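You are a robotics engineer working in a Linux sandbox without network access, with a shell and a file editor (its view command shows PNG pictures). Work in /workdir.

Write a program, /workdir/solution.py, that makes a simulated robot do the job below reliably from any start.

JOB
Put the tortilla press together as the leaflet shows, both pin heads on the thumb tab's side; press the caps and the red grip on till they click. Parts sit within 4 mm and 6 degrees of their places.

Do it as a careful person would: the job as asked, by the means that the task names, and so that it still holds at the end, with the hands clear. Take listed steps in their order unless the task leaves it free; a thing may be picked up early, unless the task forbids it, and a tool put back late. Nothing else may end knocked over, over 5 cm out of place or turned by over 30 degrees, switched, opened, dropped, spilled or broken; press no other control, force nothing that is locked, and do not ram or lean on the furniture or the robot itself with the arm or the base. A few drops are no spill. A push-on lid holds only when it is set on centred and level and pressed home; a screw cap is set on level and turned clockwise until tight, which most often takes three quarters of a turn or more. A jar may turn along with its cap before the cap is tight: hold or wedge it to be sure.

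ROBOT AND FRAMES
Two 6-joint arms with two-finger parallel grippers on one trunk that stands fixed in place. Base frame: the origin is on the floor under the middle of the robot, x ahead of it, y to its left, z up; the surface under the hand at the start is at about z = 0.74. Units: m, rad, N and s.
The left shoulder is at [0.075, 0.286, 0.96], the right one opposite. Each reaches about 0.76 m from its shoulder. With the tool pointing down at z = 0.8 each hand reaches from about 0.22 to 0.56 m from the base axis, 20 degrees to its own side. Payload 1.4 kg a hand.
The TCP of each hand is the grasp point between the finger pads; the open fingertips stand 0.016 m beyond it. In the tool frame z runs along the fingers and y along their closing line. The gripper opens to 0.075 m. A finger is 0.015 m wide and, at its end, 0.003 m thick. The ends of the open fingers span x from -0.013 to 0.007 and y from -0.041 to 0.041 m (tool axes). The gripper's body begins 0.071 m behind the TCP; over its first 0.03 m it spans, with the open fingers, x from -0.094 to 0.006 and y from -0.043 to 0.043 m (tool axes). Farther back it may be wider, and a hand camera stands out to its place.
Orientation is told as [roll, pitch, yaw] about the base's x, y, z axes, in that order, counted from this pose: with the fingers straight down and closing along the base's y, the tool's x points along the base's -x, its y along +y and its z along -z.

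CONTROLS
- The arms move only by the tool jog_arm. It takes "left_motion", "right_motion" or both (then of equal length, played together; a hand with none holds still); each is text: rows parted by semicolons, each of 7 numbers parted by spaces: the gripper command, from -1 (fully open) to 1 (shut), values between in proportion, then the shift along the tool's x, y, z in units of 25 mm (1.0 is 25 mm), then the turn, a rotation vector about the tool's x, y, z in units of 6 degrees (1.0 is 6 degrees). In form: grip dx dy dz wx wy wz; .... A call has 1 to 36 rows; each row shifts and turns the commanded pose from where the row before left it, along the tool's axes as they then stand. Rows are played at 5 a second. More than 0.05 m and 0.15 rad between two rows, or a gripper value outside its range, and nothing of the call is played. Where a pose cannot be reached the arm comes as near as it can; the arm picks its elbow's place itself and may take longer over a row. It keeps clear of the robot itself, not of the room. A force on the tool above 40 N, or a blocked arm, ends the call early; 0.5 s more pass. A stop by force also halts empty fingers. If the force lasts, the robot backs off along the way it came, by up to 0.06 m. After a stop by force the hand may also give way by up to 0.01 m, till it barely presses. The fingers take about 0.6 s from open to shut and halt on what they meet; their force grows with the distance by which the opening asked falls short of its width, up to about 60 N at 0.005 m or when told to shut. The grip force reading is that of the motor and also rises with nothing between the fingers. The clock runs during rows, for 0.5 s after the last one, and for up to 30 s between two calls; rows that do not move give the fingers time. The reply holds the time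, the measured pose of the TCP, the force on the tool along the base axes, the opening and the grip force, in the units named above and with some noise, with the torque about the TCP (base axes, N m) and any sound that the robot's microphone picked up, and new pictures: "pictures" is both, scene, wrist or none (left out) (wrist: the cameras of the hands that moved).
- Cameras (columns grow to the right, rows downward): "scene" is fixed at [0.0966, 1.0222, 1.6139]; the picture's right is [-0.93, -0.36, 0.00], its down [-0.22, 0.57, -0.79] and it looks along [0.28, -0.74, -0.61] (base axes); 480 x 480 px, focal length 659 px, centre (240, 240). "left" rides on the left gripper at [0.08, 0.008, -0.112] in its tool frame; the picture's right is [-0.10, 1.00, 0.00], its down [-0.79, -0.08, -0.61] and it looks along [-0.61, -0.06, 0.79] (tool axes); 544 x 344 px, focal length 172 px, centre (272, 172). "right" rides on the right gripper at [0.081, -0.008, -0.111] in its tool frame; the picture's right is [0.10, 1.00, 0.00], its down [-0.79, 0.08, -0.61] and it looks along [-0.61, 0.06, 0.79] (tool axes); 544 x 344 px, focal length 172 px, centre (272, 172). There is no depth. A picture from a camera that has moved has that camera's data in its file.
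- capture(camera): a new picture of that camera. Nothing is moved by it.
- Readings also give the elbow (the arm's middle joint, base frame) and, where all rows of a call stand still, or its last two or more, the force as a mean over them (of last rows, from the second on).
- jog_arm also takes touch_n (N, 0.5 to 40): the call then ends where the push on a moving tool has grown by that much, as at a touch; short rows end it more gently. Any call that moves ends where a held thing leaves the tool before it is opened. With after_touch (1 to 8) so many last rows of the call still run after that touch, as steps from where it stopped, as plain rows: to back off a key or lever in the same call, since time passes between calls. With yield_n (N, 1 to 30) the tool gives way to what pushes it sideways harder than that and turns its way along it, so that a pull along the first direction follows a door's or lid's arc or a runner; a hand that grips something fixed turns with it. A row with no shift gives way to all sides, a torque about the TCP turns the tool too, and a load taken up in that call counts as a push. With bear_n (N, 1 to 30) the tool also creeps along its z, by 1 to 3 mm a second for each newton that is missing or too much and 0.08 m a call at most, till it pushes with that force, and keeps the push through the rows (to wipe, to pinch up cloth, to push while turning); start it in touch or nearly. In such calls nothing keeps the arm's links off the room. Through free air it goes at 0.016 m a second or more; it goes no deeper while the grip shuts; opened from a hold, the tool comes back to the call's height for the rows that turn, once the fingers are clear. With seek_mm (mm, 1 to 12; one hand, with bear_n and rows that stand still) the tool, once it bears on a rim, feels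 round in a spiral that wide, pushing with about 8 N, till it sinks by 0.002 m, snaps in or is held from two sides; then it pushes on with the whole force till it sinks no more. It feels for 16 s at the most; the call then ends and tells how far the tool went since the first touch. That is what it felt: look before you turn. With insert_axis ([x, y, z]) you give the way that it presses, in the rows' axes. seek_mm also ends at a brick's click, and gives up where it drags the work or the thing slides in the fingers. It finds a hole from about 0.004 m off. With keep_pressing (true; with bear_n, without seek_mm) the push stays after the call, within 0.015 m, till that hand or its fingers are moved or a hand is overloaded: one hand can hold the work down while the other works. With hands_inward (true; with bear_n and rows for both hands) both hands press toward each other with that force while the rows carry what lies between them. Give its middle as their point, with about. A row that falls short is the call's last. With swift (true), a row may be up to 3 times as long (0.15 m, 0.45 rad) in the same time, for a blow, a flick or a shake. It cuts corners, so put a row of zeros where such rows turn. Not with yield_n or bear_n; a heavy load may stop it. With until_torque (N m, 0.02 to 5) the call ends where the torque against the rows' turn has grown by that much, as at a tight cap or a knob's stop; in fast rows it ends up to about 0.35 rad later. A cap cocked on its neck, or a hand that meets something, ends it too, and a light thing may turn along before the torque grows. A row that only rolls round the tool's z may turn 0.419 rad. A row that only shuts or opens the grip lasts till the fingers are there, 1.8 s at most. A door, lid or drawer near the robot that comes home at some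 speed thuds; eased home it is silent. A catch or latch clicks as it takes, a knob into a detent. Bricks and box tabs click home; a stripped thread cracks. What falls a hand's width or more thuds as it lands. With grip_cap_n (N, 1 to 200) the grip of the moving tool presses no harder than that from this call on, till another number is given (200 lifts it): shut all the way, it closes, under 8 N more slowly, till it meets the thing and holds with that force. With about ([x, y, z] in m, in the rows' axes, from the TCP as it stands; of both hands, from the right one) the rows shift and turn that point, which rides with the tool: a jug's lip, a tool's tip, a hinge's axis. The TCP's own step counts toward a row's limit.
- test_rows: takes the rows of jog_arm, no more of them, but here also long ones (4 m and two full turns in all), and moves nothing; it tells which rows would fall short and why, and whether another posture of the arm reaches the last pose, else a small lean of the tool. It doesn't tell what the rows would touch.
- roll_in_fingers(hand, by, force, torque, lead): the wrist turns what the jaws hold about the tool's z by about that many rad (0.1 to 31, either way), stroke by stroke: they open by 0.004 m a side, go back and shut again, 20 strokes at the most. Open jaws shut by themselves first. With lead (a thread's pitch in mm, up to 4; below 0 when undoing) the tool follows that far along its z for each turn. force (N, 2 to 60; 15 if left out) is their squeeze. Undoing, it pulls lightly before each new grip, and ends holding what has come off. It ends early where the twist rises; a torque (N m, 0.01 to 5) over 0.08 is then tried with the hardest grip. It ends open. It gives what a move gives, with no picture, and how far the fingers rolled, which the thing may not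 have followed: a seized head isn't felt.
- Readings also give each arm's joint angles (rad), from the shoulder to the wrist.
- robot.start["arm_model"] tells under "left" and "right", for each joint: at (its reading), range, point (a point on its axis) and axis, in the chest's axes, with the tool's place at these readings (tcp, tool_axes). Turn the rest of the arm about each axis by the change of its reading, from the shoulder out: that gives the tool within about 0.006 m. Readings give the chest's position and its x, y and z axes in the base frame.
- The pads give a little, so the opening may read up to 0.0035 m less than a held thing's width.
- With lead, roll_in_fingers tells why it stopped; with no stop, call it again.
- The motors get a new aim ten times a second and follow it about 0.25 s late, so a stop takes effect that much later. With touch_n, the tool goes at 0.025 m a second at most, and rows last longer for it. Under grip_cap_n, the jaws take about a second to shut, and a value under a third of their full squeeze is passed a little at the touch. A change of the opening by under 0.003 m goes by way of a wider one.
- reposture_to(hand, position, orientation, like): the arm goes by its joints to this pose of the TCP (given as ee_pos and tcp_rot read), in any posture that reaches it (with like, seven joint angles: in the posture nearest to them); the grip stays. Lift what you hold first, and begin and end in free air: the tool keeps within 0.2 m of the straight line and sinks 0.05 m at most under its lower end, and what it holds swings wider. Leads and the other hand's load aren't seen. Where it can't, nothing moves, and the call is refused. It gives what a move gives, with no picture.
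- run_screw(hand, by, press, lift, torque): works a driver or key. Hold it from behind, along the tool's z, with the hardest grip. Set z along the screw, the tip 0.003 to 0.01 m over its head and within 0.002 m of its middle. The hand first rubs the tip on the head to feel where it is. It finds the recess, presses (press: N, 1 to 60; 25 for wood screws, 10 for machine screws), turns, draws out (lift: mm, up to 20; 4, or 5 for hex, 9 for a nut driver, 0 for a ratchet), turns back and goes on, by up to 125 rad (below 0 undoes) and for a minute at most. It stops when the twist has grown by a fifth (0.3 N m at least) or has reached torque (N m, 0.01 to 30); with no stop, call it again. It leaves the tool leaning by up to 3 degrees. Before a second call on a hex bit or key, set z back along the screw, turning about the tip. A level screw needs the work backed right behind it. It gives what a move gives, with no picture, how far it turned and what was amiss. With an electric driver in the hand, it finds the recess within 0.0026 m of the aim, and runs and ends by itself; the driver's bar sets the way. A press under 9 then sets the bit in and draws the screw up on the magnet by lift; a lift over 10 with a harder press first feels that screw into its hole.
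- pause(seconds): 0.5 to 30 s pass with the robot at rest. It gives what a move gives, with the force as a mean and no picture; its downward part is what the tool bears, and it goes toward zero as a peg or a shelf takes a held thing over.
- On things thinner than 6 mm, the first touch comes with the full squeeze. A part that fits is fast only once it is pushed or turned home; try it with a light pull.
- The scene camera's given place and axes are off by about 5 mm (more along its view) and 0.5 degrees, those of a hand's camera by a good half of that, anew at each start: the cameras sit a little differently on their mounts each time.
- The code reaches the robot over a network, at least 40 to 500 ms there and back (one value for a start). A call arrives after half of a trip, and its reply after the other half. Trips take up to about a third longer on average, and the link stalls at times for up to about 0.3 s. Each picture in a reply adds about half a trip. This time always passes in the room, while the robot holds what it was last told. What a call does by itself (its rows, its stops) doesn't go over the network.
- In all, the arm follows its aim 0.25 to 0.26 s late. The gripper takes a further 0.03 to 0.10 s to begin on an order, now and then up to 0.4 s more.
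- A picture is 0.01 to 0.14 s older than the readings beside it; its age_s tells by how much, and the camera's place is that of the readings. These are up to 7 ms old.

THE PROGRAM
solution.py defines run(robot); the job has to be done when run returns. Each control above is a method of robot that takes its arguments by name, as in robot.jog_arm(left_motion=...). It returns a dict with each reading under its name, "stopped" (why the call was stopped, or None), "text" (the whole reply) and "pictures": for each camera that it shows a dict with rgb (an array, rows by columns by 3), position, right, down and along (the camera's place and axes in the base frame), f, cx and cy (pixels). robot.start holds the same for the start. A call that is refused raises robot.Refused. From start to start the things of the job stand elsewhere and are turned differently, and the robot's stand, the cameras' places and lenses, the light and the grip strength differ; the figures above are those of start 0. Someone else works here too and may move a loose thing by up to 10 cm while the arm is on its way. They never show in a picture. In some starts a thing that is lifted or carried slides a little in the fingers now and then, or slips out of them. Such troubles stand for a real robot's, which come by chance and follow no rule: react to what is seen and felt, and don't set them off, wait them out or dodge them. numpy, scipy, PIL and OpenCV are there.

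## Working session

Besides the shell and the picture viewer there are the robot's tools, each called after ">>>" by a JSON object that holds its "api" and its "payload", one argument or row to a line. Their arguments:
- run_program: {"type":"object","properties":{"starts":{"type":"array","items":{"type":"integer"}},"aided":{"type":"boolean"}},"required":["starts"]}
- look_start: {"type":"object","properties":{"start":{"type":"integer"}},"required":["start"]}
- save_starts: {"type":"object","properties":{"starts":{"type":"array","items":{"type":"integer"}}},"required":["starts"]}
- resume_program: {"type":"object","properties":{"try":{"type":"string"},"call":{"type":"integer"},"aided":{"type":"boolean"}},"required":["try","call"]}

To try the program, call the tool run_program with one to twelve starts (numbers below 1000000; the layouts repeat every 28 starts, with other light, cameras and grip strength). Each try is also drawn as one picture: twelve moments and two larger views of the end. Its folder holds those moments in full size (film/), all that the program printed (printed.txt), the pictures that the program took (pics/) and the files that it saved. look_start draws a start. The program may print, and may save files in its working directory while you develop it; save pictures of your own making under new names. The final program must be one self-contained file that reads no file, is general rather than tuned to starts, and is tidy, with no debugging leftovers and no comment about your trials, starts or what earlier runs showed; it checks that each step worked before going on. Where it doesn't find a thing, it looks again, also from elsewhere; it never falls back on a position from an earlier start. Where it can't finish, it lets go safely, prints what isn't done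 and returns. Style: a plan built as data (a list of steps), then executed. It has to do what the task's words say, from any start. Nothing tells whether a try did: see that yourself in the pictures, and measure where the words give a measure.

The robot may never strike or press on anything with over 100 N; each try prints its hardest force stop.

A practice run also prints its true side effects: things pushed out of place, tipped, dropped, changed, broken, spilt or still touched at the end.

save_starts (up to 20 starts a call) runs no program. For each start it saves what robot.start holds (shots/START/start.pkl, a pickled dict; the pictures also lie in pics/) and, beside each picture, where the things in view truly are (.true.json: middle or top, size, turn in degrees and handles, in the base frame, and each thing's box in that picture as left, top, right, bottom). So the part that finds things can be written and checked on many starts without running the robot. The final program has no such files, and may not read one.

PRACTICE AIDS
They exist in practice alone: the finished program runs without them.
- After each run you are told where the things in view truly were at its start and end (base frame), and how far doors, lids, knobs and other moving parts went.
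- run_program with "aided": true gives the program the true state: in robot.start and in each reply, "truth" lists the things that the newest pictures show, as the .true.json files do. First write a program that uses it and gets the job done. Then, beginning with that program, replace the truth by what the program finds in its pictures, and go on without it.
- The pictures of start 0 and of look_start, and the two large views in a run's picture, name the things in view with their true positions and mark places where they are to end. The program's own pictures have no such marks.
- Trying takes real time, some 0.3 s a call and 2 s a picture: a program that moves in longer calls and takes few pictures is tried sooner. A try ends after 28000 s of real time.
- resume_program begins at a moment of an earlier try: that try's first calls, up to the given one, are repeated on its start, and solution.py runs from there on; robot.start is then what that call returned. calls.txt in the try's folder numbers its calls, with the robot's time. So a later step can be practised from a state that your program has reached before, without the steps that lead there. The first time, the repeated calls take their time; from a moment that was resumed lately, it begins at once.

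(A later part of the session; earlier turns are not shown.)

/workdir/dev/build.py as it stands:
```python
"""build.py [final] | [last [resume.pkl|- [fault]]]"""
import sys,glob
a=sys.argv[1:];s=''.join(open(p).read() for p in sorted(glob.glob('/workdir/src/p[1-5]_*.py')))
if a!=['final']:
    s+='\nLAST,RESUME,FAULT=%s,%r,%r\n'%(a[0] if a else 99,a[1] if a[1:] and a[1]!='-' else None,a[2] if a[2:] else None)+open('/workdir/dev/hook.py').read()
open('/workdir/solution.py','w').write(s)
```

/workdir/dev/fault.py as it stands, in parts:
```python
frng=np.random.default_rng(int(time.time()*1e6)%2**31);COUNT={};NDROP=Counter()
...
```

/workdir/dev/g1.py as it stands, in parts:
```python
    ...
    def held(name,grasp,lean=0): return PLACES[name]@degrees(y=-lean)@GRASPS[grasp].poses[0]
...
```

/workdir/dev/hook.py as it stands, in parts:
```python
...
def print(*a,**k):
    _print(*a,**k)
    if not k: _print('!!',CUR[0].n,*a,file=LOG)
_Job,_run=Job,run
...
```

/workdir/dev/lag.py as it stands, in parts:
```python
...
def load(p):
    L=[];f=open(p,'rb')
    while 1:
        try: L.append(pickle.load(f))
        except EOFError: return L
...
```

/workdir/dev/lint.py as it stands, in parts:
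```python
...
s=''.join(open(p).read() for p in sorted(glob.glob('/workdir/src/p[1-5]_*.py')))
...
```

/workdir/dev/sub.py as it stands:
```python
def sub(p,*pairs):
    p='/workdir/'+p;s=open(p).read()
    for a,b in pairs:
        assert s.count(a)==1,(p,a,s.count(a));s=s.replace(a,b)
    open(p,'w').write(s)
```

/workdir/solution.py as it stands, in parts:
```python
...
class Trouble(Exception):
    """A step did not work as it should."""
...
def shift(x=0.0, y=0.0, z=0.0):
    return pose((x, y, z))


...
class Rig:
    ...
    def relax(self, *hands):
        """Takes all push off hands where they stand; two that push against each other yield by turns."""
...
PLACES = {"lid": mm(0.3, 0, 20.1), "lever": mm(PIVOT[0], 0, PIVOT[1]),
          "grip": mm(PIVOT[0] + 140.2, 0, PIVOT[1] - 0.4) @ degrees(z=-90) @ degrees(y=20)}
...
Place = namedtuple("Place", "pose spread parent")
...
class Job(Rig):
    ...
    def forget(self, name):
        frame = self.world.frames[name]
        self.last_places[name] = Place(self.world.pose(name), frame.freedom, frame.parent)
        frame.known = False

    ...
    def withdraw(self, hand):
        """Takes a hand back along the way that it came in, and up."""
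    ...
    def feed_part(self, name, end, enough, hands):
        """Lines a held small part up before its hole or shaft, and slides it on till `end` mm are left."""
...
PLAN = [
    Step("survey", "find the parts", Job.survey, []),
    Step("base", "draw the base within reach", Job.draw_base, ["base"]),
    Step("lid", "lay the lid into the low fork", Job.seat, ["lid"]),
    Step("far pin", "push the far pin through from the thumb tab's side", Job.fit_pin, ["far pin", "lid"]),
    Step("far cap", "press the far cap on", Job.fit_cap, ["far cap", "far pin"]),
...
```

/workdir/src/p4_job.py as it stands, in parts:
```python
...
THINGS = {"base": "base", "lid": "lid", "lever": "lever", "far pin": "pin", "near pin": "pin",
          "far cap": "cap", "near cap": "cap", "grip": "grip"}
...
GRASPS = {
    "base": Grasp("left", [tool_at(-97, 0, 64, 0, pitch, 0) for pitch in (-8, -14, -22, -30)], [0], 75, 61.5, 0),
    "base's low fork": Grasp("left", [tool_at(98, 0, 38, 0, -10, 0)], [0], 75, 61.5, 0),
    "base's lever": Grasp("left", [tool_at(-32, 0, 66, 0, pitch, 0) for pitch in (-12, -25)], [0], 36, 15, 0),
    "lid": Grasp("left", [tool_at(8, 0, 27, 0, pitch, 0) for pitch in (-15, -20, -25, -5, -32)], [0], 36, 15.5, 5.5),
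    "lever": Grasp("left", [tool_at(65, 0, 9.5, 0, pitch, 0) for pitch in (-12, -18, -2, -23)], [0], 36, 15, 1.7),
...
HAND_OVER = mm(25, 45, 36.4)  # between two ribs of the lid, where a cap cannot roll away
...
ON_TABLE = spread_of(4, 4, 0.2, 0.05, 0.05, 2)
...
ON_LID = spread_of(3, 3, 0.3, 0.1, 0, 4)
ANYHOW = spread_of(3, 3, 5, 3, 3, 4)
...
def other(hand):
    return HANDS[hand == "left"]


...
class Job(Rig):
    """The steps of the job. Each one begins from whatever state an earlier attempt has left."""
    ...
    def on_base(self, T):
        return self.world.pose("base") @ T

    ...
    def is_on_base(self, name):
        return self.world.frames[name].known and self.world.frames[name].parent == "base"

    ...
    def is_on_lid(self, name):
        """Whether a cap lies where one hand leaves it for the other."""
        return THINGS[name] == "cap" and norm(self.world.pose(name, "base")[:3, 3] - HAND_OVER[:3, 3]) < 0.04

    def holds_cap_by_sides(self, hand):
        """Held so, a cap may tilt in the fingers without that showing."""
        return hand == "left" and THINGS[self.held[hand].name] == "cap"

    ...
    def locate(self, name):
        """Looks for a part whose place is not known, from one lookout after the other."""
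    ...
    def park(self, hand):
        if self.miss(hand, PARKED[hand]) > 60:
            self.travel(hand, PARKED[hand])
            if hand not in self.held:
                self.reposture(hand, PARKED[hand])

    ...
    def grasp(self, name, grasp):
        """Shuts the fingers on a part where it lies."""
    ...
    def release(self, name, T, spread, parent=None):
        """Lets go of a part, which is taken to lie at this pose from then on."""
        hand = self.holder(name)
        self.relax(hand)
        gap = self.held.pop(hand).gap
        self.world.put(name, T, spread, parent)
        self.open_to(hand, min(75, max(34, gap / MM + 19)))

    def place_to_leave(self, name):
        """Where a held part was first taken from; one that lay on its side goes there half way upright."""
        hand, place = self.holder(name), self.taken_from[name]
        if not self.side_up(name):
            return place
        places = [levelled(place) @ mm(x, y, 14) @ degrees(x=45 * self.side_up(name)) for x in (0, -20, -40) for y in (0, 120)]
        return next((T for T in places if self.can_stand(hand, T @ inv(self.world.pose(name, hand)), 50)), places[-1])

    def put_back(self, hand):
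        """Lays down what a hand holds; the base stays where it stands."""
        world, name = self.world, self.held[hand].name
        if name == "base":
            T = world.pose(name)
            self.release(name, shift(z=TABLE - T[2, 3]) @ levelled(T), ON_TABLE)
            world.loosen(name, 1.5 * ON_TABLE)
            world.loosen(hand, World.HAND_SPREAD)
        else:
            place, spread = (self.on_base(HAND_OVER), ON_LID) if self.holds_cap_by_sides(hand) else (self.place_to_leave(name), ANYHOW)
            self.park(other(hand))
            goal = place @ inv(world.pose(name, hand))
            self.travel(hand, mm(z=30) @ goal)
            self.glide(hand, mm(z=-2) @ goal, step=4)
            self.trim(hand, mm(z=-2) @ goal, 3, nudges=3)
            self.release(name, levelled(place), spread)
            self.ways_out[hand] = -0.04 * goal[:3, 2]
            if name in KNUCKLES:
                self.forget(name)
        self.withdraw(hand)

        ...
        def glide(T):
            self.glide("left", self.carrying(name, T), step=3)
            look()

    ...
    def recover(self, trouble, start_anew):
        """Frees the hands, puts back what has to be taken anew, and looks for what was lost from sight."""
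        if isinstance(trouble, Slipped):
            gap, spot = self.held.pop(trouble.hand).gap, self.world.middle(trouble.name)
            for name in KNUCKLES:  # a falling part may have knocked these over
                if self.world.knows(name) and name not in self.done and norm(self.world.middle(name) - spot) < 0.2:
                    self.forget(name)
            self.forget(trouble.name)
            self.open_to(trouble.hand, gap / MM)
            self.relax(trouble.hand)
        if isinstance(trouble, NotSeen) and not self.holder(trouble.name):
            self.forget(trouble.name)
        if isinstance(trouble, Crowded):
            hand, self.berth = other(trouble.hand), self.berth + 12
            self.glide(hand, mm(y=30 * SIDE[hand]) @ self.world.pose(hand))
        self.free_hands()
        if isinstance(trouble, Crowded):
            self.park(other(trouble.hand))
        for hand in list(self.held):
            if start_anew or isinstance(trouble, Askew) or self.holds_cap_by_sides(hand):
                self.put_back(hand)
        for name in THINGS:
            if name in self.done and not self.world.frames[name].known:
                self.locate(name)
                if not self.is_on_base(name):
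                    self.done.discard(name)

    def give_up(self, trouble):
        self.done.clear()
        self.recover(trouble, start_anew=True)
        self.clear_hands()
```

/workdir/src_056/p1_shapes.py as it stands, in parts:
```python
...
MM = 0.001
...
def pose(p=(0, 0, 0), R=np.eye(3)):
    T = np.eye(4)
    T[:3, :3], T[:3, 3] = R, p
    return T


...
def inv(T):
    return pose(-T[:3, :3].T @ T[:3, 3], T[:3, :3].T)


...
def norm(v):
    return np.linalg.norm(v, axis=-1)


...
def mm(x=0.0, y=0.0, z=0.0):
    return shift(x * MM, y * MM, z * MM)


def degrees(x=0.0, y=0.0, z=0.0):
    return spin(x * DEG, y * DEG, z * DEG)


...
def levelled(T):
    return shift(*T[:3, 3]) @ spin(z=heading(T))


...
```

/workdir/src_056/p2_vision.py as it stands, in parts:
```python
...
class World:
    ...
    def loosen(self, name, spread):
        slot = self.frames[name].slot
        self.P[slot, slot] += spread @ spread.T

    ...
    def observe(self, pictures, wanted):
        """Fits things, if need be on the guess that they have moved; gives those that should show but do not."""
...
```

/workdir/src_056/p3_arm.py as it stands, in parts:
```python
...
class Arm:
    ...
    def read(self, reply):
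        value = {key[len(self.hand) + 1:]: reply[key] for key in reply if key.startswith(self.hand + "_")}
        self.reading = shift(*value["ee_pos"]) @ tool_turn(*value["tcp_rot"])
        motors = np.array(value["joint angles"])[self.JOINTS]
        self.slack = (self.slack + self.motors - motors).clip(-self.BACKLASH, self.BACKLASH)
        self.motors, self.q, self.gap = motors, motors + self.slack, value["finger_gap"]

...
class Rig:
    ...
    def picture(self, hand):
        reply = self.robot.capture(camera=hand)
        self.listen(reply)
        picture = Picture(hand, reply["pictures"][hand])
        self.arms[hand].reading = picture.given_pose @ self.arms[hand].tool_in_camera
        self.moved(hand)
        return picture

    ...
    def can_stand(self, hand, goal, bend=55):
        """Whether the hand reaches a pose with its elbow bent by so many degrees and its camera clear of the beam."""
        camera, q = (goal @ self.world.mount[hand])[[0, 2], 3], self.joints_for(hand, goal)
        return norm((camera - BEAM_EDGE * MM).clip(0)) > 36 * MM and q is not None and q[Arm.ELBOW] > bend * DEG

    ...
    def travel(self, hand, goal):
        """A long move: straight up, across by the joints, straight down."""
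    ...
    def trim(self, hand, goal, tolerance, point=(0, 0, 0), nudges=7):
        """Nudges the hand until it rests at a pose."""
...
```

```bash
cd /workdir && cp -r src src_059 && python3 - <<'E'
exec(open('dev/sub.py').read())
sub('src/p4_job.py',
('''        """Whether a cap lies where one hand leaves it for the other."""
        return THINGS[name] == "cap" and norm(self.world.pose(name, "base")[:3, 3] - HAND_OVER[:3, 3]) < 0.04
''','''        """Whether a part is a cap that lies on the lid, where the left hand reaches it."""
        x, y, z = self.world.pose(name, "base")[:3, 3] / MM
        return THINGS[name] == "cap" and np.hypot(x, y) < 92 and z > 24
'''),
('''            place, spread = (self.on_base(HAND_OVER), ON_LID) if self.holds_cap_by_sides(hand) else (self.place_to_leave(name), ANYHOW)
            self.park(other(hand))
            goal = place @ inv(world.pose(name, hand))
            self.travel(hand, mm(z=30) @ goal)
            self.glide(hand, mm(z=-2) @ goal, step=4)
            self.trim(hand, mm(z=-2) @ goal, 3, nudges=3)
            self.release(name, levelled(place), spread)
''','''            to_lid = self.holds_cap_by_sides(hand)
            place = self.on_base(HAND_OVER) if to_lid else self.place_to_leave(name)
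            self.park(other(hand))
            self.travel(hand, mm(z=30) @ place @ inv(world.pose(name, hand)))
            if to_lid:  # pressing may have pushed the base aside
                world.loosen("base", ON_TABLE)
                world.observe([self.picture(hand)], ["base"])
                place = self.on_base(HAND_OVER)
            goal = place @ inv(world.pose(name, hand))
            self.glide(hand, mm(z=-2) @ goal, step=4)
            self.trim(hand, mm(z=-2) @ goal, 3, nudges=3)
            self.release(name, levelled(place), ON_LID if to_lid else ANYHOW)
'''),
('''        """Frees the hands, puts back what has to be taken anew, and looks for what was lost from sight."""''',
 '''        """Frees the hands, looks for what was lost from sight, and puts back what has to be taken anew."""'''),
('''        for hand in list(self.held):
            if start_anew or isinstance(trouble, Askew) or self.holds_cap_by_sides(hand):
                self.put_back(hand)
        for name in THINGS:
            if name in self.done and not self.world.frames[name].known:
                self.locate(name)
                if not self.is_on_base(name):
                    self.done.discard(name)
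''','''        for name in THINGS:
            if name in self.done and not self.world.frames[name].known:
                self.locate(name)
                if not self.is_on_base(name):
                    self.done.discard(name)
        for hand in list(self.held):
            if start_anew or isinstance(trouble, Askew) or self.holds_cap_by_sides(hand):
                self.put_back(hand)
'''))
E
grep -n "def tool_at" -A8 src/p1_shapes.py; grep -n "^def levelled" -A5 src/p1_shapes.py;  grep -n "class .*Trouble" -A6 src/p*.py | head -70; sed -n 222,231p src/p1_shapes.py
```

```text
130:def tool_at(x, y, z, roll=0.0, pitch=0.0, yaw=0.0):
131-    """A pose of the tool, in mm and degrees."""
132-    return mm(x, y, z) @ tool_turn(roll * DEG, pitch * DEG, yaw * DEG)
133-
134-
135-def levelled(T):
136-    return shift(*T[:3, 3]) @ spin(z=heading(T))
137-
138-
135:def levelled(T):
136-    return shift(*T[:3, 3]) @ spin(z=heading(T))
137-
138-
139-# ---------------------------------------------------------------- shapes (in mm)
140-
src/p1_shapes.py:23:class Trouble(Exception):
src/p1_shapes.py-24-    """A step did not work as it should."""
src/p1_shapes.py-25-
src/p1_shapes.py-26-
src/p1_shapes.py:27:class NotSeen(Trouble):
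src/p1_shapes.py-28-    def __init__(self, name):
src/p1_shapes.py-29-        super().__init__(f"the {name} does not show where it was")
src/p1_shapes.py-30-        self.name = name
src/p1_shapes.py-31-
src/p1_shapes.py-32-
src/p1_shapes.py:33:class Slipped(Trouble):
src/p1_shapes.py-34-    def __init__(self, hand, name):
src/p1_shapes.py-35-        super().__init__(f"the {name} has slipped out of the {hand} hand")
src/p1_shapes.py-36-        self.hand, self.name = hand, name
src/p1_shapes.py-37-
src/p1_shapes.py-38-
src/p1_shapes.py:39:class Askew(Trouble):
src/p1_shapes.py-40-    def __init__(self, name):
src/p1_shapes.py-41-        super().__init__(f"the {name} has slid in the fingers")
src/p1_shapes.py-42-
src/p1_shapes.py-43-
src/p1_shapes.py:44:class Stuck(Trouble):
src/p1_shapes.py-45-    def __init__(self, name, way):
src/p1_shapes.py-46-        super().__init__(f"the {name} sticks {way:.0f} mm before its place")
src/p1_shapes.py-47-        self.name, self.way = name, way
src/p1_shapes.py-48-
src/p1_shapes.py-49-
src/p1_shapes.py:50:class Crowded(Trouble):
src/p1_shapes.py-51-    def __init__(self, hand):
src/p1_shapes.py-52-        super().__init__(f"the other arm is in the {hand} arm's way")
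src/p1_shapes.py-53-        self.hand = hand
src/p1_shapes.py-54-
src/p1_shapes.py-55-
src/p1_shapes.py-56-# ---------------------------------------------------------------- poses
def base_shape():
    pieces = [prism("z", circle(80, 96), 10.6, 19.5), prism("z", oblong(-113.1, 114.5, -EAR_OUT, EAR_OUT), 8.4, 16.3),
              prism("z", oblong(110.8, 114.5, -EAR_IN, EAR_IN), 16.3, 27.3)]
    for low, high in ((-EAR_OUT, -EAR_IN), (EAR_IN, EAR_OUT)):
        for x0, x1, top, hole in ((-113.1, -81.2, 71.2, PIVOT), (82, 114.5, 44.7, HINGE)):
            pieces += [prism("y", oblong(x0, x1, 16.3, top, [6.6, 6.6, 0, 0]), low, high),
                       mouth(4.5, hole, low, -1), mouth(4.5, hole, high, 1)]
    return Shape(pieces, 2, 0.6)
```

```bash
cd /workdir && cat > dev/lidreach.py <<'E'
import sys,pickle,glob
exec(''.join(open(p).read() for p in sorted(glob.glob('/workdir/src/p[1-5]_*.py'))))
start=pickle.load(open('/workdir/shots/0/start.pkl','rb'))
class R: pass
R.start=start
j=Job(R)
def first(T,grasp):
    for bend,(k,hold) in product((55,42),enumerate(grasp.poses)):
        if all(j.can_stand(grasp.hand,mm(z=z)@T@hold,bend) for z in (0,70)): return str(k)
    return '-'
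for b in (mm(345,55,740),mm(335,80,740)@degrees(z=-6),mm(345,-30,740),mm(365,20,740)):
    print(b[:3,3])
    for x,y in ((25,45),(60,25),(-50,25),(0,65),(50,-45),(-40,-50)):
        print('  ',(x,y),' '.join('%d:%s%s'%(h,first(b@mm(x,y,36.4)@degrees(z=h),GRASPS["cap's sides"]),first(b@mm(x,y,36.4)@degrees(z=h),GRASPS['cap'])) for h in range(-80,81,20)))
E
OMP_NUM_THREADS=1 python3 dev/lidreach.py
```

```text
[0.345 0.055 0.74 ]
   (25, 45) -80:-- -60:-- -40:0- -20:03 0:01 20:00 40:00 60:00 80:00
   (60, 25) -80:-- -60:-- -40:0- -20:02 0:01 20:00 40:00 60:00 80:00
   (-50, 25) -80:-- -60:-- -40:00 -20:0- 0:0- 20:0- 40:00 60:-0 80:-0
   (0, 65) -80:-- -60:-- -40:0- -20:01 0:01 20:00 40:00 60:00 80:00
   (50, -45) -80:-- -60:-0 -40:00 -20:00 0:00 20:00 40:00 60:00 80:00
   (-40, -50) -80:-- -60:0- -40:00 -20:0- 0:0- 20:0- 40:00 60:-0 80:-0
[0.335 0.08  0.74 ]
   (25, 45) -80:-- -60:-- -40:-- -20:0- 0:02 20:01 40:00 60:00 80:00
   (60, 25) -80:-- -60:-- -40:-- -20:0- 0:02 20:01 40:00 60:00 80:00
   (-50, 25) -80:-- -60:-- -40:00 -20:0- 0:0- 20:0- 40:0- 60:-0 80:-0
   (0, 65) -80:-- -60:-- -40:-- -20:0- 0:01 20:01 40:01 60:00 80:00
   (50, -45) -80:-- -60:-- -40:00 -20:00 0:00 20:00 40:00 60:00 80:00
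   (-40, -50) -80:-- -60:-- -40:00 -20:0- 0:0- 20:0- 40:0- 60:-0 80:-0
[ 0.345 -0.03   0.74 ]
   (25, 45) -80:-- -60:-0 -40:00 -20:00 0:00 20:00 40:00 60:00 80:00
   (60, 25) -80:-- -60:-0 -40:00 -20:00 0:00 20:00 40:00 60:00 80:00
   (-50, 25) -80:-- -60:0- -40:00 -20:0- 0:0- 20:0- 40:00 60:-0 80:-0
   (0, 65) -80:-- -60:-0 -40:00 -20:00 0:00 20:00 40:00 60:00 80:00
   (50, -45) -80:-- -60:-0 -40:00 -20:00 0:00 20:00 40:00 60:00 80:00
   (-40, -50) -80:-- -60:00 -40:00 -20:0- 0:0- 20:0- 40:00 60:-0 80:-0
[0.365 0.02  0.74 ]
   (25, 45) -80:-- -60:-- -40:00 -20:01 0:00 20:00 40:00 60:00 80:00
   (60, 25) -80:-- -60:-- -40:0- -20:01 0:00 20:00 40:00 60:00 80:00
   (-50, 25) -80:-- -60:-- -40:00 -20:00 0:0- 20:00 40:00 60:-0 80:-0
   (0, 65) -80:-- -60:-- -40:0- -20:01 0:00 20:00 40:00 60:00 80:00
   (50, -45) -80:-- -60:-0 -40:00 -20:00 0:00 20:00 40:00 60:00 80:00
   (-40, -50) -80:-- -60:00 -40:00 -20:00 0:00 20:00 40:00 60:00 80:-0
```

```bash
cd /workdir && cat >> dev/fault.py <<'E'

if 'cap' in FAULT:
    PLAN[:]=[s for s in PLAN if s.name not in('grip',)];HIT=set();_press=_Job.press_on;_back=_Job.put_back;SPOT=HAND_OVER;ODD=[]
    def press_on(self,name,hands,against=None):
        if not against or name in HIT or name=='far cap' and frng.random()<0.6: return _press(self,name,hands,against)
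        HIT.add(name);axis=self.on_base(PLACES[name])[:3,1]
        self.feed_part(name,4,8,hands);self.relax('left','right');self.withdraw('left')
        way=frng.uniform(.008,.022);self.glide('right',shift(*way*axis)@self.world.pose('right'),step=3,push=8)
        if frng.random()<0.5: ODD.append(name)
        raise Trouble('FAULT base pushed %.0f'%(way*1000))
    def put_back(self,hand):
        global HAND_OVER
        name=self.held[hand].name
        if name not in ODD: return _back(self,hand)
        ODD.remove(name);x,y=[(58,30),(-38,50),(-15,55),(-52,32),(45,-45),(62,36)][frng.integers(6)];h=frng.uniform(-20,30)
        print('FAULT odd spot',x,y,round(h));HAND_OVER=mm(x,y,36.9)@degrees(z=h)
        try: _back(self,hand)
        finally: HAND_OVER=SPOT
        self.forget(name);self.last_places[name]=Place(self.on_base(SPOT),ON_LID,None)
    _Job.press_on=press_on;_Job.put_back=put_back
E
OMP_NUM_THREADS=1 timeout 250 python3 dev/mock.py 3 | tail -3; for s in 1 2 3; do OMP_NUM_THREADS=1 timeout 100 python3 dev/mock.py 5 0.02 $s | tail -2; done; python3 dev/build.py final && python3 dev/lint.py; python3 dev/build.py 99 - cap && python3 -c "import ast;ast.parse(open('solution.py').read())"
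```

```text
The press is put together.
601 calls 7 s
The press is put together.
784 calls 10 s
The press is put together.
722 calls 8 s
The press is put together.
812 calls 9 s
1858 lines; longest 139
```

>>> {"api": "run_program", "payload": {
  "starts": [16813,19600,19602,19604,19606,19608,19610,19612,19617,19621,19624,19626]
}}

```text
start 16813: the program ran to its end; ended at 1259 s after 748 calls; force stops 0; side effects: none; picture: runs/062_start16813/film.png
truly, at the start (base frame, m): press base middle [0.547, 0.084, 0.775], turned -88.0 degrees; press lid middle [0.537, 0.382, 0.769], turned -87.0 degrees; press lever middle [0.533, 0.259, 0.767], turned -87.0 degrees; brass pin middle [0.45, -0.159, 0.757], turned -180.0 degrees; brass pin middle [0.505, -0.159, 0.757], turned -180.0 degrees; lever grip middle [0.612, -0.155, 0.759], turned -180.0 degrees; pin cap middle [0.559, -0.112, 0.757], turned 180.0 degrees; pin cap middle [0.559, -0.172, 0.757], turned 180.0 degrees; lid board middle [0.53, 0.344, 0.748], turned -87.0 degrees; pin board middle [0.525, -0.155, 0.746], turned -90.0 degrees
truly, at the end (base frame, m): press base middle [0.34, 0.048, 0.775], turned -91.0 degrees; press lid middle [0.355, 0.045, 0.773], turned -91.0 degrees; press lever middle [0.335, 0.048, 0.797], turned -92.0 degrees; brass pin middle [0.437, 0.045, 0.77], turned 178.0 degrees; brass pin middle [0.243, 0.049, 0.796], turned -1.0 degrees; lever grip middle [0.613, -0.154, 0.759], turned -178.0 degrees; pin cap middle [0.244, 0.09, 0.796], turned -1.0 degrees; pin cap middle [0.438, 0.086, 0.77], turned 178.0 degrees; lid board middle [0.53, 0.344, 0.748], turned -87.0 degrees; pin board middle [0.526, -0.154, 0.746], turned -90.0 degrees
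0:7/33s 1:29/101s lay the lid into the low fork: the base does not show where it was
1:26/298s 2:68/520s 3:109/840s 4:118/1149s 5:52/1295s 6:118/1609s press the near cap on: FAULT base pushed 9
7:69/2125s 9:7/2134s The press is put together.

start 19600: the program ran to its end; ended at 1050 s after 698 calls; force stops 0; side effects: none; picture: runs/062_start19600/film.png
truly, at the start (base frame, m): press base middle [0.528, -0.013, 0.775], turned -88.0 degrees; press lid middle [0.519, 0.335, 0.769], turned -81.0 degrees; press lever middle [0.529, 0.213, 0.767], turned -81.0 degrees; brass pin middle [0.442, -0.211, 0.757], turned -179.0 degrees; brass pin middle [0.497, -0.21, 0.757], turned -179.0 degrees; lever grip middle [0.604, -0.203, 0.759], turned -179.0 degrees; pin cap middle [0.551, -0.161, 0.757], turned -179.0 degrees; pin cap middle [0.552, -0.221, 0.757], turned -179.0 degrees; lid board middle [0.516, 0.297, 0.748], turned -81.0 degrees
truly, at the end (base frame, m): press base middle [0.355, 0.001, 0.775], turned -92.0 degrees; press lid middle [0.369, -0.002, 0.773], turned -92.0 degrees; press lever middle [0.35, 0.002, 0.797], turned -92.0 degrees; brass pin middle [0.452, -0.003, 0.77], turned 177.0 degrees; lever grip middle [0.603, -0.203, 0.759], turned -179.0 degrees; pin cap middle [0.259, 0.046, 0.796], turned -2.0 degrees; pin cap middle [0.454, 0.038, 0.77], turned -3.0 degrees; lid board middle [0.516, 0.297, 0.748], turned -81.0 degrees; pin board middle [0.516, -0.205, 0.746], turned -89.0 degrees
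0:7/40s 1:24/97s lay the lid into the low fork: the lid has slipped out of the left hand
2:74/365s 3:86/575s 4:107/899s 5:63/1067s 6:109/1309s press the near cap on: FAULT base pushed 8
FAULT odd spot -15 55 14
7:84/1883s 9:7/1894s The press is put together.

start 19602: the program ran to its end; ended at 1152 s after 862 calls; force stops 0; side effects: none; picture: runs/062_start19602/film.png
truly, at the start (base frame, m): press base middle [0.509, 0.019, 0.775], turned -107.0 degrees; press lid middle [0.531, 0.329, 0.769], turned -89.0 degrees; press lever middle [0.523, 0.206, 0.767], turned -89.0 degrees; brass pin middle [0.45, -0.209, 0.757], turned -180.0 degrees; brass pin middle [0.505, -0.209, 0.757], turned -180.0 degrees; lever grip middle [0.612, -0.205, 0.759], turned -180.0 degrees; pin cap middle [0.559, -0.162, 0.757], turned 180.0 degrees; pin cap middle [0.559, -0.222, 0.757], turned 180.0 degrees; pin board middle [0.525, -0.205, 0.746], turned -90.0 degrees; lid board middle [0.522, 0.291, 0.748], turned -89.0 degrees
truly, at the end (base frame, m): press base middle [0.367, 0.006, 0.775], turned -88.0 degrees; press lid middle [0.381, 0.003, 0.773], turned -88.0 degrees; press lever middle [0.361, 0.01, 0.797], turned -86.0 degrees; brass pin middle [0.463, 0.009, 0.77], turned -178.0 degrees; brass pin middle [0.27, 0.002, 0.796], turned 3.0 degrees; lever grip middle [0.611, -0.206, 0.759], turned 180.0 degrees; pin cap middle [0.429, -0.038, 0.776], turned -7.0 degrees; pin cap middle [0.462, 0.05, 0.77], turned -178.0 degrees; lid board middle [0.522, 0.291, 0.748], turned -89.0 degrees; pin board middle [0.525, -0.206, 0.746], turned -90.0 degrees
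0:7/51s 1:22/114s 2:67/279s 3:109/511s press the far cap on: FAULT base pushed 10
FAULT odd spot 58 30 30
4:88/1059s 5:64/1187s 6:116/1403s press the near cap on: FAULT base pushed 10
FAULT odd spot 45 -45 -18
press the near cap on: the right hand does not get where it is sent
press the near cap on: the right hand does not get where it is sent
press the near cap on: the right hand does not get where it is sent
press the near cap on: the right hand does not get where it is sent
press the near cap on: the right hand does not get where it is sent
Not done: press the near cap on; take the hands clear

start 19604: the program ran to its end; ended at 1084 s after 802 calls; force stops 0; side effects: none; picture: runs/062_start19604/film.png
truly, at the start (base frame, m): press base middle [0.538, 0.056, 0.775], turned -78.0 degrees; press lid middle [0.549, 0.381, 0.769], turned -96.0 degrees; press lever middle [0.525, 0.261, 0.767], turned -96.0 degrees; brass pin middle [0.436, -0.165, 0.757], turned -178.0 degrees; brass pin middle [0.491, -0.163, 0.757], turned -178.0 degrees; lever grip middle [0.598, -0.155, 0.759], turned -178.0 degrees; pin cap middle [0.544, -0.114, 0.757], turned -178.0 degrees; pin cap middle [0.546, -0.174, 0.757], turned -178.0 degrees; lid board middle [0.535, 0.345, 0.748], turned -96.0 degrees; pin board middle [0.511, -0.158, 0.746], turned -88.0 degrees
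truly, at the end (base frame, m): press base middle [0.376, 0.024, 0.775], turned -91.0 degrees; press lid middle [0.391, 0.021, 0.773], turned -91.0 degrees; press lever middle [0.371, 0.024, 0.797], turned -91.0 degrees; brass pin middle [0.473, 0.022, 0.77], turned -1.0 degrees; brass pin middle [0.28, 0.024, 0.796], turned 179.0 degrees; lever grip middle [0.598, -0.155, 0.759], turned -178.0 degrees; pin cap middle [0.474, 0.063, 0.77], turned 179.0 degrees; pin cap middle [0.28, 0.065, 0.796], turned 179.0 degrees; lid board middle [0.535, 0.345, 0.748], turned -96.0 degrees; pin board middle [0.511, -0.158, 0.746], turned -88.0 degrees
0:7/39s 1:28/98s 2:75/300s 3:96/518s press the far cap on: FAULT base pushed 8
FAULT odd spot 58 30 -2
4:86/1066s 5:67/1196s 6:111/1425s press the near cap on: FAULT base pushed 11
FAULT odd spot 62 36 5
7:81/1986s 9:7/1996s The press is put together.

start 19606: the program ran to its end; ended at 1013 s after 784 calls; force stops 0; side effects: none; picture: runs/062_start19606/film.png
truly, at the start (base frame, m): press base middle [0.504, 0.045, 0.775], turned -89.0 degrees; press lid middle [0.519, 0.339, 0.769], turned -82.0 degrees; press lever middle [0.527, 0.217, 0.767], turned -82.0 degrees; brass pin middle [0.45, -0.209, 0.757], turned -180.0 degrees; brass pin middle [0.505, -0.209, 0.757], turned -180.0 degrees; lever grip middle [0.612, -0.205, 0.759], turned -180.0 degrees; pin cap middle [0.559, -0.162, 0.757], turned 180.0 degrees; pin cap middle [0.559, -0.222, 0.757], turned 180.0 degrees; lid board middle [0.515, 0.301, 0.748], turned -82.0 degrees; pin board middle [0.525, -0.205, 0.746], turned -90.0 degrees
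truly, at the end (base frame, m): press base middle [0.356, 0.011, 0.775], turned -90.0 degrees; press lid middle [0.371, 0.008, 0.773], turned -89.0 degrees; press lever middle [0.35, 0.012, 0.797], turned -90.0 degrees; brass pin middle [0.453, 0.011, 0.77], turned -179.0 degrees; brass pin middle [0.259, 0.01, 0.796], turned -179.0 degrees; lever grip middle [0.611, -0.2, 0.759], turned -180.0 degrees; pin cap middle [0.453, 0.052, 0.77], turned 1.0 degrees; pin cap middle [0.258, 0.051, 0.796], turned -179.0 degrees; lid board middle [0.515, 0.301, 0.748], turned -82.0 degrees; pin board middle [0.524, -0.2, 0.746], turned -90.0 degrees
0:7/44s 1:22/106s 2:71/281s 3:143/595s 4:110/891s 5:69/1028s 6:153/1325s press the near cap on: FAULT base pushed 15
7:89/1851s 9:7/1862s The press is put together.

start 19608: the program ran to its end; ended at 1097 s after 651 calls; force stops 0; side effects: none; picture: runs/062_start19608/film.png
truly, at the start (base frame, m): press base middle [0.498, 0.05, 0.775], turned -95.0 degrees; press lid middle [0.529, 0.34, 0.769], turned -86.0 degrees; press lever middle [0.527, 0.217, 0.767], turned -86.0 degrees; brass pin middle [0.45, -0.209, 0.757], turned -180.0 degrees; brass pin middle [0.505, -0.209, 0.757], turned -180.0 degrees; lever grip middle [0.612, -0.205, 0.759], turned -180.0 degrees; pin cap middle [0.559, -0.162, 0.757], turned 180.0 degrees; pin cap middle [0.559, -0.222, 0.757], turned 180.0 degrees; lid board middle [0.522, 0.302, 0.748], turned -86.0 degrees; pin board middle [0.525, -0.205, 0.746], turned -90.0 degrees
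truly, at the end (base frame, m): press base middle [0.362, 0.018, 0.775], turned -88.0 degrees; press lid middle [0.376, 0.015, 0.773], turned -87.0 degrees; press lever middle [0.356, 0.018, 0.797], turned -88.0 degrees; brass pin middle [0.458, 0.022, 0.77], turned -178.0 degrees; brass pin middle [0.265, 0.013, 0.796], turned -177.0 degrees; lever grip middle [0.612, -0.205, 0.759], turned 180.0 degrees; pin cap middle [0.263, 0.054, 0.796], turned -177.0 degrees; pin cap middle [0.457, 0.063, 0.77], turned -178.0 degrees; lid board middle [0.522, 0.302, 0.748], turned -86.0 degrees; pin board middle [0.525, -0.205, 0.746], turned -90.0 degrees
0:7/52s 1:24/127s 2:69/344s 3:99/620s 4:107/960s 5:50/1077s 6:103/1338s press the near cap on: FAULT base pushed 21
7:75/1913s 9:7/1925s The press is put together.

start 19610: the program ran to its end; ended at 1066 s after 797 calls; force stops 0; side effects: none; picture: runs/062_start19610/film.png
truly, at the start (base frame, m): press base middle [0.517, 0.026, 0.775], turned -91.0 degrees; press lid middle [0.533, 0.342, 0.769], turned -86.0 degrees; press lever middle [0.531, 0.219, 0.767], turned -86.0 degrees; brass pin middle [0.443, -0.215, 0.757], turned -176.0 degrees; brass pin middle [0.498, -0.212, 0.757], turned -176.0 degrees; lever grip middle [0.605, -0.202, 0.759], turned -177.0 degrees; pin cap middle [0.55, -0.162, 0.757], turned -177.0 degrees; pin cap middle [0.553, -0.222, 0.757], turned -177.0 degrees; pin board middle [0.518, -0.207, 0.746], turned -87.0 degrees; lid board middle [0.526, 0.304, 0.748], turned -86.0 degrees
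truly, at the end (base frame, m): press base middle [0.36, 0.006, 0.775], turned -88.0 degrees; press lid middle [0.374, 0.003, 0.773], turned -88.0 degrees; press lever middle [0.354, 0.006, 0.797], turned -88.0 degrees; brass pin middle [0.457, 0.008, 0.77], turned -178.0 degrees; lever grip middle [0.609, -0.199, 0.759], turned -178.0 degrees; pin cap middle [0.261, 0.043, 0.796], turned -178.0 degrees; pin cap middle [0.455, 0.049, 0.77], turned -178.0 degrees; lid board middle [0.526, 0.304, 0.748], turned -86.0 degrees; pin board middle [0.521, -0.203, 0.746], turned -87.0 degrees
0:7/39s 1:22/82s 2:95/338s 3:123/622s press the far cap on: FAULT base pushed 10
FAULT odd spot 58 30 -15
4:77/1084s 5:60/1203s 6:118/1456s press the near cap on: FAULT base pushed 21
FAULT odd spot 58 30 4
7:81/1960s 9:7/1971s The press is put together.

start 19612: the program ran to its end; ended at 1048 s after 823 calls; force stops 0; side effects: none; picture: runs/062_start19612/film.png
truly, at the start (base frame, m): press base middle [0.522, -0.031, 0.775], turned -103.0 degrees; press lid middle [0.536, 0.276, 0.769], turned -91.0 degrees; press lever middle [0.525, 0.154, 0.767], turned -91.0 degrees; brass pin middle [0.45, -0.259, 0.757], turned -180.0 degrees; brass pin middle [0.505, -0.259, 0.757], turned -180.0 degrees; lever grip middle [0.612, -0.255, 0.759], turned -180.0 degrees; pin cap middle [0.559, -0.212, 0.757], turned 180.0 degrees; pin cap middle [0.559, -0.272, 0.757], turned 180.0 degrees; lid board middle [0.526, 0.239, 0.748], turned -91.0 degrees; pin board middle [0.525, -0.255, 0.746], turned -90.0 degrees
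truly, at the end (base frame, m): press base middle [0.362, -0.002, 0.775], turned -91.0 degrees; press lid middle [0.376, -0.005, 0.773], turned -91.0 degrees; press lever middle [0.356, -0.001, 0.797], turned -91.0 degrees; brass pin middle [0.458, -0.004, 0.77], turned 179.0 degrees; brass pin middle [0.264, -0.001, 0.796], turned 179.0 degrees; lever grip middle [0.612, -0.255, 0.759], turned -180.0 degrees; pin cap middle [0.414, -0.041, 0.776], turned 29.0 degrees; pin cap middle [0.459, 0.037, 0.77], turned -1.0 degrees; pin board middle [0.525, -0.255, 0.746], turned -90.0 degrees; lid board middle [0.526, 0.239, 0.748], turned -91.0 degrees
0:7/46s 1:22/109s 2:62/259s 3:132/538s 4:105/828s 5:52/925s push the near pin through from the thumb tab's side: the near pin sticks 3 mm before its place
6:30/1207s press the near cap on: FAULT base pushed 20
FAULT odd spot 45 -45 30
press the near cap on: the right hand does not get where it is sent
press the near cap on: the right hand does not get where it is sent
press the near cap on: the right hand does not get where it is sent
press the near cap on: the right hand does not get where it is sent
press the near cap on: the right hand does not get where it is sent
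Not done: press the near cap on; take the hands clear

start 19617: the program ran to its end; ended at 1231 s after 768 calls; force stops 0; side effects: none; picture: runs/062_start19617/film.png
truly, at the start (base frame, m): press base middle [0.528, 0.101, 0.775], turned -109.0 degrees; press lid middle [0.532, 0.425, 0.769], turned -90.0 degrees; press lever middle [0.522, 0.303, 0.767], turned -90.0 degrees; brass pin middle [0.45, -0.109, 0.757], turned -180.0 degrees; brass pin middle [0.505, -0.109, 0.757], turned -180.0 degrees; lever grip middle [0.612, -0.105, 0.759], turned -180.0 degrees; pin cap middle [0.559, -0.062, 0.757], turned 180.0 degrees; pin cap middle [0.559, -0.122, 0.757], turned 180.0 degrees; lid board middle [0.522, 0.388, 0.748], turned -90.0 degrees
truly, at the end (base frame, m): press base middle [0.343, 0.052, 0.775], turned -90.0 degrees; press lid middle [0.357, 0.05, 0.773], turned -90.0 degrees; press lever middle [0.338, 0.053, 0.797], turned -90.0 degrees; brass pin middle [0.44, 0.052, 0.77], turned -1.0 degrees; brass pin middle [0.246, 0.052, 0.796], turned 180.0 degrees; lever grip middle [0.612, -0.105, 0.759], turned -180.0 degrees; pin cap middle [0.303, 0.11, 0.776], turned -155.0 degrees; pin cap middle [0.44, 0.093, 0.77], turned -1.0 degrees; lid board middle [0.522, 0.388, 0.748], turned -90.0 degrees; pin board middle [0.525, -0.105, 0.746], turned -90.0 degrees
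0:7/53s draw the base within reach: the base does not show where it was
1:25/163s 2:55/340s 3:106/612s 4:121/962s 5:49/1071s 6:125/1349s press the near cap on: FAULT base pushed 20
FAULT odd spot -38 50 16
press the near cap on: the right hand does not get where it is sent
press the near cap on: the right hand does not get where it is sent
press the near cap on: the right hand does not get where it is sent
press the near cap on: the right hand does not get where it is sent
press the near cap on: the right hand does not get where it is sent
Not done: press the near cap on; take the hands clear

start 19621: the program ran to its end; ended at 1083 s after 791 calls; force stops 0; side effects: none; picture: runs/062_start19621/film.png
truly, at the start (base frame, m): press base middle [0.501, 0.047, 0.775], turned -78.0 degrees; press lid middle [0.526, 0.355, 0.769], turned -82.0 degrees; press lever middle [0.532, 0.233, 0.767], turned -82.0 degrees; brass pin middle [0.45, -0.209, 0.757], turned -180.0 degrees; brass pin middle [0.505, -0.209, 0.757], turned -180.0 degrees; lever grip middle [0.612, -0.205, 0.759], turned -180.0 degrees; pin cap middle [0.559, -0.162, 0.757], turned 180.0 degrees; pin cap middle [0.559, -0.222, 0.757], turned 180.0 degrees; lid board middle [0.521, 0.317, 0.748], turned -82.0 degrees; pin board middle [0.525, -0.205, 0.746], turned -90.0 degrees
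truly, at the end (base frame, m): press base middle [0.36, 0.006, 0.775], turned -89.0 degrees; press lid middle [0.374, 0.003, 0.773], turned -89.0 degrees; press lever middle [0.355, 0.006, 0.797], turned -89.0 degrees; brass pin middle [0.456, 0.008, 0.77], turned -179.0 degrees; brass pin middle [0.263, 0.004, 0.796], turned 1.0 degrees; lever grip middle [0.612, -0.205, 0.759], turned -180.0 degrees; pin cap middle [0.455, 0.049, 0.77], turned 1.0 degrees; pin cap middle [0.311, 0.042, 0.778], turned -157.0 degrees; lid board middle [0.521, 0.317, 0.748], turned -82.0 degrees; pin board middle [0.525, -0.205, 0.746], turned -90.0 degrees
0:7/49s 1:25/122s 2:75/322s 3:105/562s 4:122/891s 5:57/1008s 6:142/1295s press the near cap on: FAULT base pushed 17
FAULT odd spot -52 32 -17
press the near cap on: the right hand does not get where it is sent
press the near cap on: the right hand does not get where it is sent
press the near cap on: the right hand does not get where it is sent
press the near cap on: the right hand does not get where it is sent
press the near cap on: the right hand does not get where it is sent
Not done: press the near cap on; take the hands clear

start 19624: the program ran to its end; ended at 1234 s after 830 calls; force stops 0; side effects: none; picture: runs/062_start19624/film.png
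truly, at the start (base frame, m): press base middle [0.496, -0.096, 0.775], turned -92.0 degrees; press lid middle [0.554, 0.224, 0.769], turned -94.0 degrees; press lever middle [0.535, 0.102, 0.767], turned -94.0 degrees; brass pin middle [0.45, -0.309, 0.757], turned -180.0 degrees; brass pin middle [0.505, -0.309, 0.757], turned -180.0 degrees; lever grip middle [0.612, -0.305, 0.759], turned -180.0 degrees; pin cap middle [0.559, -0.262, 0.757], turned 180.0 degrees; pin cap middle [0.559, -0.322, 0.757], turned 180.0 degrees; lid board middle [0.542, 0.187, 0.748], turned -94.0 degrees; pin board middle [0.525, -0.305, 0.746], turned -90.0 degrees
truly, at the end (base frame, m): press base middle [0.347, -0.052, 0.775], turned -93.0 degrees; press lid middle [0.361, -0.056, 0.773], turned -94.0 degrees; press lever middle [0.341, -0.052, 0.797], turned -94.0 degrees; brass pin middle [0.444, -0.059, 0.77], turned 176.0 degrees; brass pin middle [0.25, -0.047, 0.796], turned 177.0 degrees; lever grip middle [0.613, -0.306, 0.759], turned -180.0 degrees; pin cap middle [0.447, -0.018, 0.77], turned -4.0 degrees; pin cap middle [0.252, -0.006, 0.796], turned -3.0 degrees; pin board middle [0.525, -0.307, 0.746], turned -90.0 degrees; lid board middle [0.542, 0.187, 0.748], turned -94.0 degrees
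0:7/55s 1:20/115s 2:98/361s 3:119/644s press the far cap on: the far cap does not click
4:73/1239s 5:70/1389s 6:95/1618s press the near cap on: FAULT base pushed 20
7:78/2101s 9:7/2111s The press is put together.

start 19626: the program ran to its end; ended at 1351 s after 835 calls; force stops 0; side effects: none; picture: runs/062_start19626/film.png
truly, at the start (base frame, m): press base middle [0.535, -0.006, 0.775], turned -78.0 degrees; press lid middle [0.54, 0.319, 0.769], turned -88.0 degrees; press lever middle [0.533, 0.196, 0.767], turned -88.0 degrees; brass pin middle [0.45, -0.209, 0.757], turned -180.0 degrees; brass pin middle [0.505, -0.209, 0.757], turned -180.0 degrees; lever grip middle [0.612, -0.205, 0.759], turned -180.0 degrees; pin cap middle [0.559, -0.162, 0.757], turned 180.0 degrees; pin cap middle [0.559, -0.222, 0.757], turned 180.0 degrees; lid board middle [0.531, 0.281, 0.748], turned -88.0 degrees
truly, at the end (base frame, m): press base middle [0.362, 0.003, 0.775], turned -92.0 degrees; press lid middle [0.377, -0.001, 0.773], turned -93.0 degrees; press lever middle [0.357, 0.004, 0.797], turned -91.0 degrees; brass pin middle [0.459, -0.002, 0.77], turned 177.0 degrees; lever grip middle [0.614, -0.205, 0.759], turned -180.0 degrees; pin cap middle [0.267, 0.047, 0.796], turned -2.0 degrees; pin cap middle [0.461, 0.039, 0.77], turned 177.0 degrees; lid board middle [0.531, 0.281, 0.748], turned -88.0 degrees; pin board middle [0.527, -0.205, 0.746], turned -90.0 degrees
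0:7/63s 1:24/142s 2:104/432s 3:117/755s press the far cap on: FAULT base pushed 9
4:90/1308s 5:49/1425s 6:122/1744s press the near cap on: FAULT base pushed 15
7:82/2247s 9:7/2261s The press is put together.
```

```bash
cd /workdir; for s in 19602 19612 19617 19621; do echo "=== $s"; n=$(grep -n "FAULT odd spot" runs/062_start$s/dev.txt | tail -1 | cut -d: -f1); sed -n "$n,+48p" runs/062_start$s/dev.txt | grep -v "^[0-9]* \(jog_\|repo\)" | cut -c1-230; done
```

```text
=== 19602
!! 701 FAULT odd spot 45 -45 -18
> put_back left
   706 look l0.3/0.1 base 0.70 [359.2   8.7 740.6] [0.  0.  2.6] x2
   trim 3 calls 8.6 -> 6.5 [-0.6, -0.6, 5.8]
> release near cap
> withdraw left
===== 7 press the near cap on
> search near cap
   717 look l2.9/0.3 near cap 0.92 [446.1  46.7 777.5] [ 0.   0.  -0.9] x3
> hand_over near cap
> grasp near cap
   723 look r3.4/0.2 near cap 0.83 [447.6  45.9 777.2] [0.  0.  1.2] x1
> steer right 3.5
   725 look r2.6/0.1 near cap 0.96 [448.4  46.1 777. ] [0.  0.  1.4] x1
   trim 3 calls 5.2 -> 1.1 [-1.3, -2.1, -1.6]
   729 look r1.3/0.1 near cap 0.97 [448.4  46.2 777. ] [0.  0.  0.9] x1
< steer 2.2
> steer right 1.7
   731 look r3.2/0.1 near cap 0.96 [448.6  46.3 777. ] [0.  0.  0.7] x1
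   trim 7 calls 23.7 -> 22.1 [-1.6, 2.4, 16.0]
   739 look r1.6/0.1 near cap 0.89 [448.7  46.4 777. ] [-0.   0.   0.6] x1
   trim 7 calls 23.6 -> 23.3 [-4.0, 0.1, 15.5]
   747 look r0.8/0.0 near cap 0.89 [448.7  46.4 776.9] [-0.   0.   0.5] x1
!! 747 press the near cap on: the right hand does not get where it is sent
> recover
> withdraw left
> withdraw right
=== 19612
!! 660 FAULT odd spot 45 -45 30
> put_back left
   665 look l2.3/0.5 base 0.84 [360.1  -1.4 740.7] [ 0.1 -0.  -1. ] x1
   trim 3 calls 8.1 -> 6.9 [0.5, -1.3, 5.9]
> release near cap
> withdraw left
===== 7 press the near cap on
> search near cap
   676 look l2.7/0.3 near cap 0.95 [449.7  27.1 777.6] [ 0.1  0.  -2.7] x3
> hand_over near cap
> grasp near cap
   682 look r2.2/0.0 near cap 0.88 [450.4  27.4 777.4] [ 0.1  0.  -1.5] x1
> steer right 3.5
   684 look r2.0/0.0 near cap 0.88 [451.   27.4 777.2] [ 0.1  0.  -1.6] x1
   trim 1 calls 5.7 -> 1.3 [-3.1, -3.9, -0.3]
   686 look r0.7/0.0 near cap 0.91 [451.1  27.5 777.2] [ 0.1  0.  -1.5] x1
< steer 1.7
> steer right 1.7
   688 look r1.9/0.1 near cap 0.92 [451.3  27.6 777.2] [ 0.1  0.  -1.5] x1
   trim 7 calls 21.7 -> 20.1 [-4.1, -0.9, 14.2]
   696 look r1.7/0.1 near cap 0.91 [451.4  27.6 777.1] [ 0.1  0.  -1.5] x1
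   trim 7 calls 21.7 -> 21.7 [-3.9, -0.4, 14.9]
   704 look r0.5/0.0 near cap 0.92 [451.4  27.6 777.1] [ 0.1 -0.  -1.5] x1
!! 704 press the near cap on: the right hand does not get where it is sent
> recover
> withdraw left
> withdraw right
=== 19617
!! 606 FAULT odd spot -38 50 16
> put_back left
   611 look l0.4/0.4 base 0.76 [349.8  50.2 740.6] [ 0.1  0.1 -0.8] x1
   trim 0 calls 2.7 -> 2.7 [-2.0, 1.7, 9.1]
> release near cap
> withdraw left
===== 7 press the near cap on
> search near cap
   619 look l2.4/0.0 near cap 0.85 [437.9  85.4 777.4] [ 0.1  0.1 -8. ] x3
> hand_over near cap
> grasp near cap
   625 look r2.9/0.2 near cap 0.84 [439.5  84.6 777.1] [ 0.   0.1 -4.3] x1
> steer right 3.5
   627 look r2.3/0.1 near cap 0.87 [440.5  84.5 776.9] [ 0.   0.1 -3.7] x1
   trim 1 calls 3.9 -> 1.8 [-1.0, -0.2, 2.6]
   629 look r0.6/0.0 near cap 0.91 [440.6  84.5 776.9] [ 0.   0.1 -3.5] x1
< steer 2.1
> steer right 1.7
   631 look r1.9/0.1 near cap 0.96 [441.   84.5 776.8] [ 0.   0.1 -3.4] x1
   trim 7 calls 21.5 -> 21.2 [-5.2, 0.9, 13.7]
   639 look r1.0/0.0 near cap 0.97 [441.1  84.5 776.8] [ 0.   0.1 -3.4] x1
   trim 7 calls 21.8 -> 21.9 [-6.6, -1.8, 14.4]
   647 look r0.8/0.0 near cap 0.97 [441.2  84.6 776.8] [ 0.   0.1 -3.5] x1
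!! 647 press the near cap on: the right hand does not get where it is sent
> recover
> withdraw left
> withdraw right
=== 19621
!! 632 FAULT odd spot -52 32 -17
> put_back left
   637 look l1.7/0.4 base 0.73 [356.    6.5 741. ] [-0.   0.   0.2] x1
   trim 3 calls 6.1 -> 5.2 [-2.0, 4.2, 11.4]
> release near cap
> withdraw left
===== 7 press the near cap on
> search near cap
   648 look l2.4/0.2 near cap 0.77 [443.2  41.1 777.8] [-0.   0.  -7.7] x3
> hand_over near cap
> grasp near cap
   654 look r2.6/0.2 near cap 0.88 [444.6  40.5 777.5] [-0.  0. -1.] x1
> steer right 3.5
   656 look r2.8/0.2 near cap 0.90 [445.2  40.4 777.4] [-0.   0.  -0.5] x1
   trim 1 calls 6.4 -> 2.1 [0.9, 1.5, 1.9]
   658 look r0.6/0.1 near cap 0.97 [445.3  40.5 777.3] [-0.   0.  -0.6] x1
< steer 2.1
> steer right 1.7
   660 look r1.9/0.1 near cap 0.96 [445.5  40.5 777.3] [-0.   0.  -0.8] x1
   trim 7 calls 22.4 -> 20.4 [-5.4, -0.3, 15.7]
   668 look r2.3/0.1 near cap 0.97 [445.6  40.6 777.3] [-0.1  0.  -1. ] x1
   trim 7 calls 22.6 -> 22.5 [-3.7, 1.3, 16.9]
   676 look r0.4/0.1 near cap 0.97 [445.6  40.7 777.3] [-0.1  0.  -1.1] x1
!! 676 press the near cap on: the right hand does not get where it is sent
> recover
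> withdraw left
> withdraw right
```

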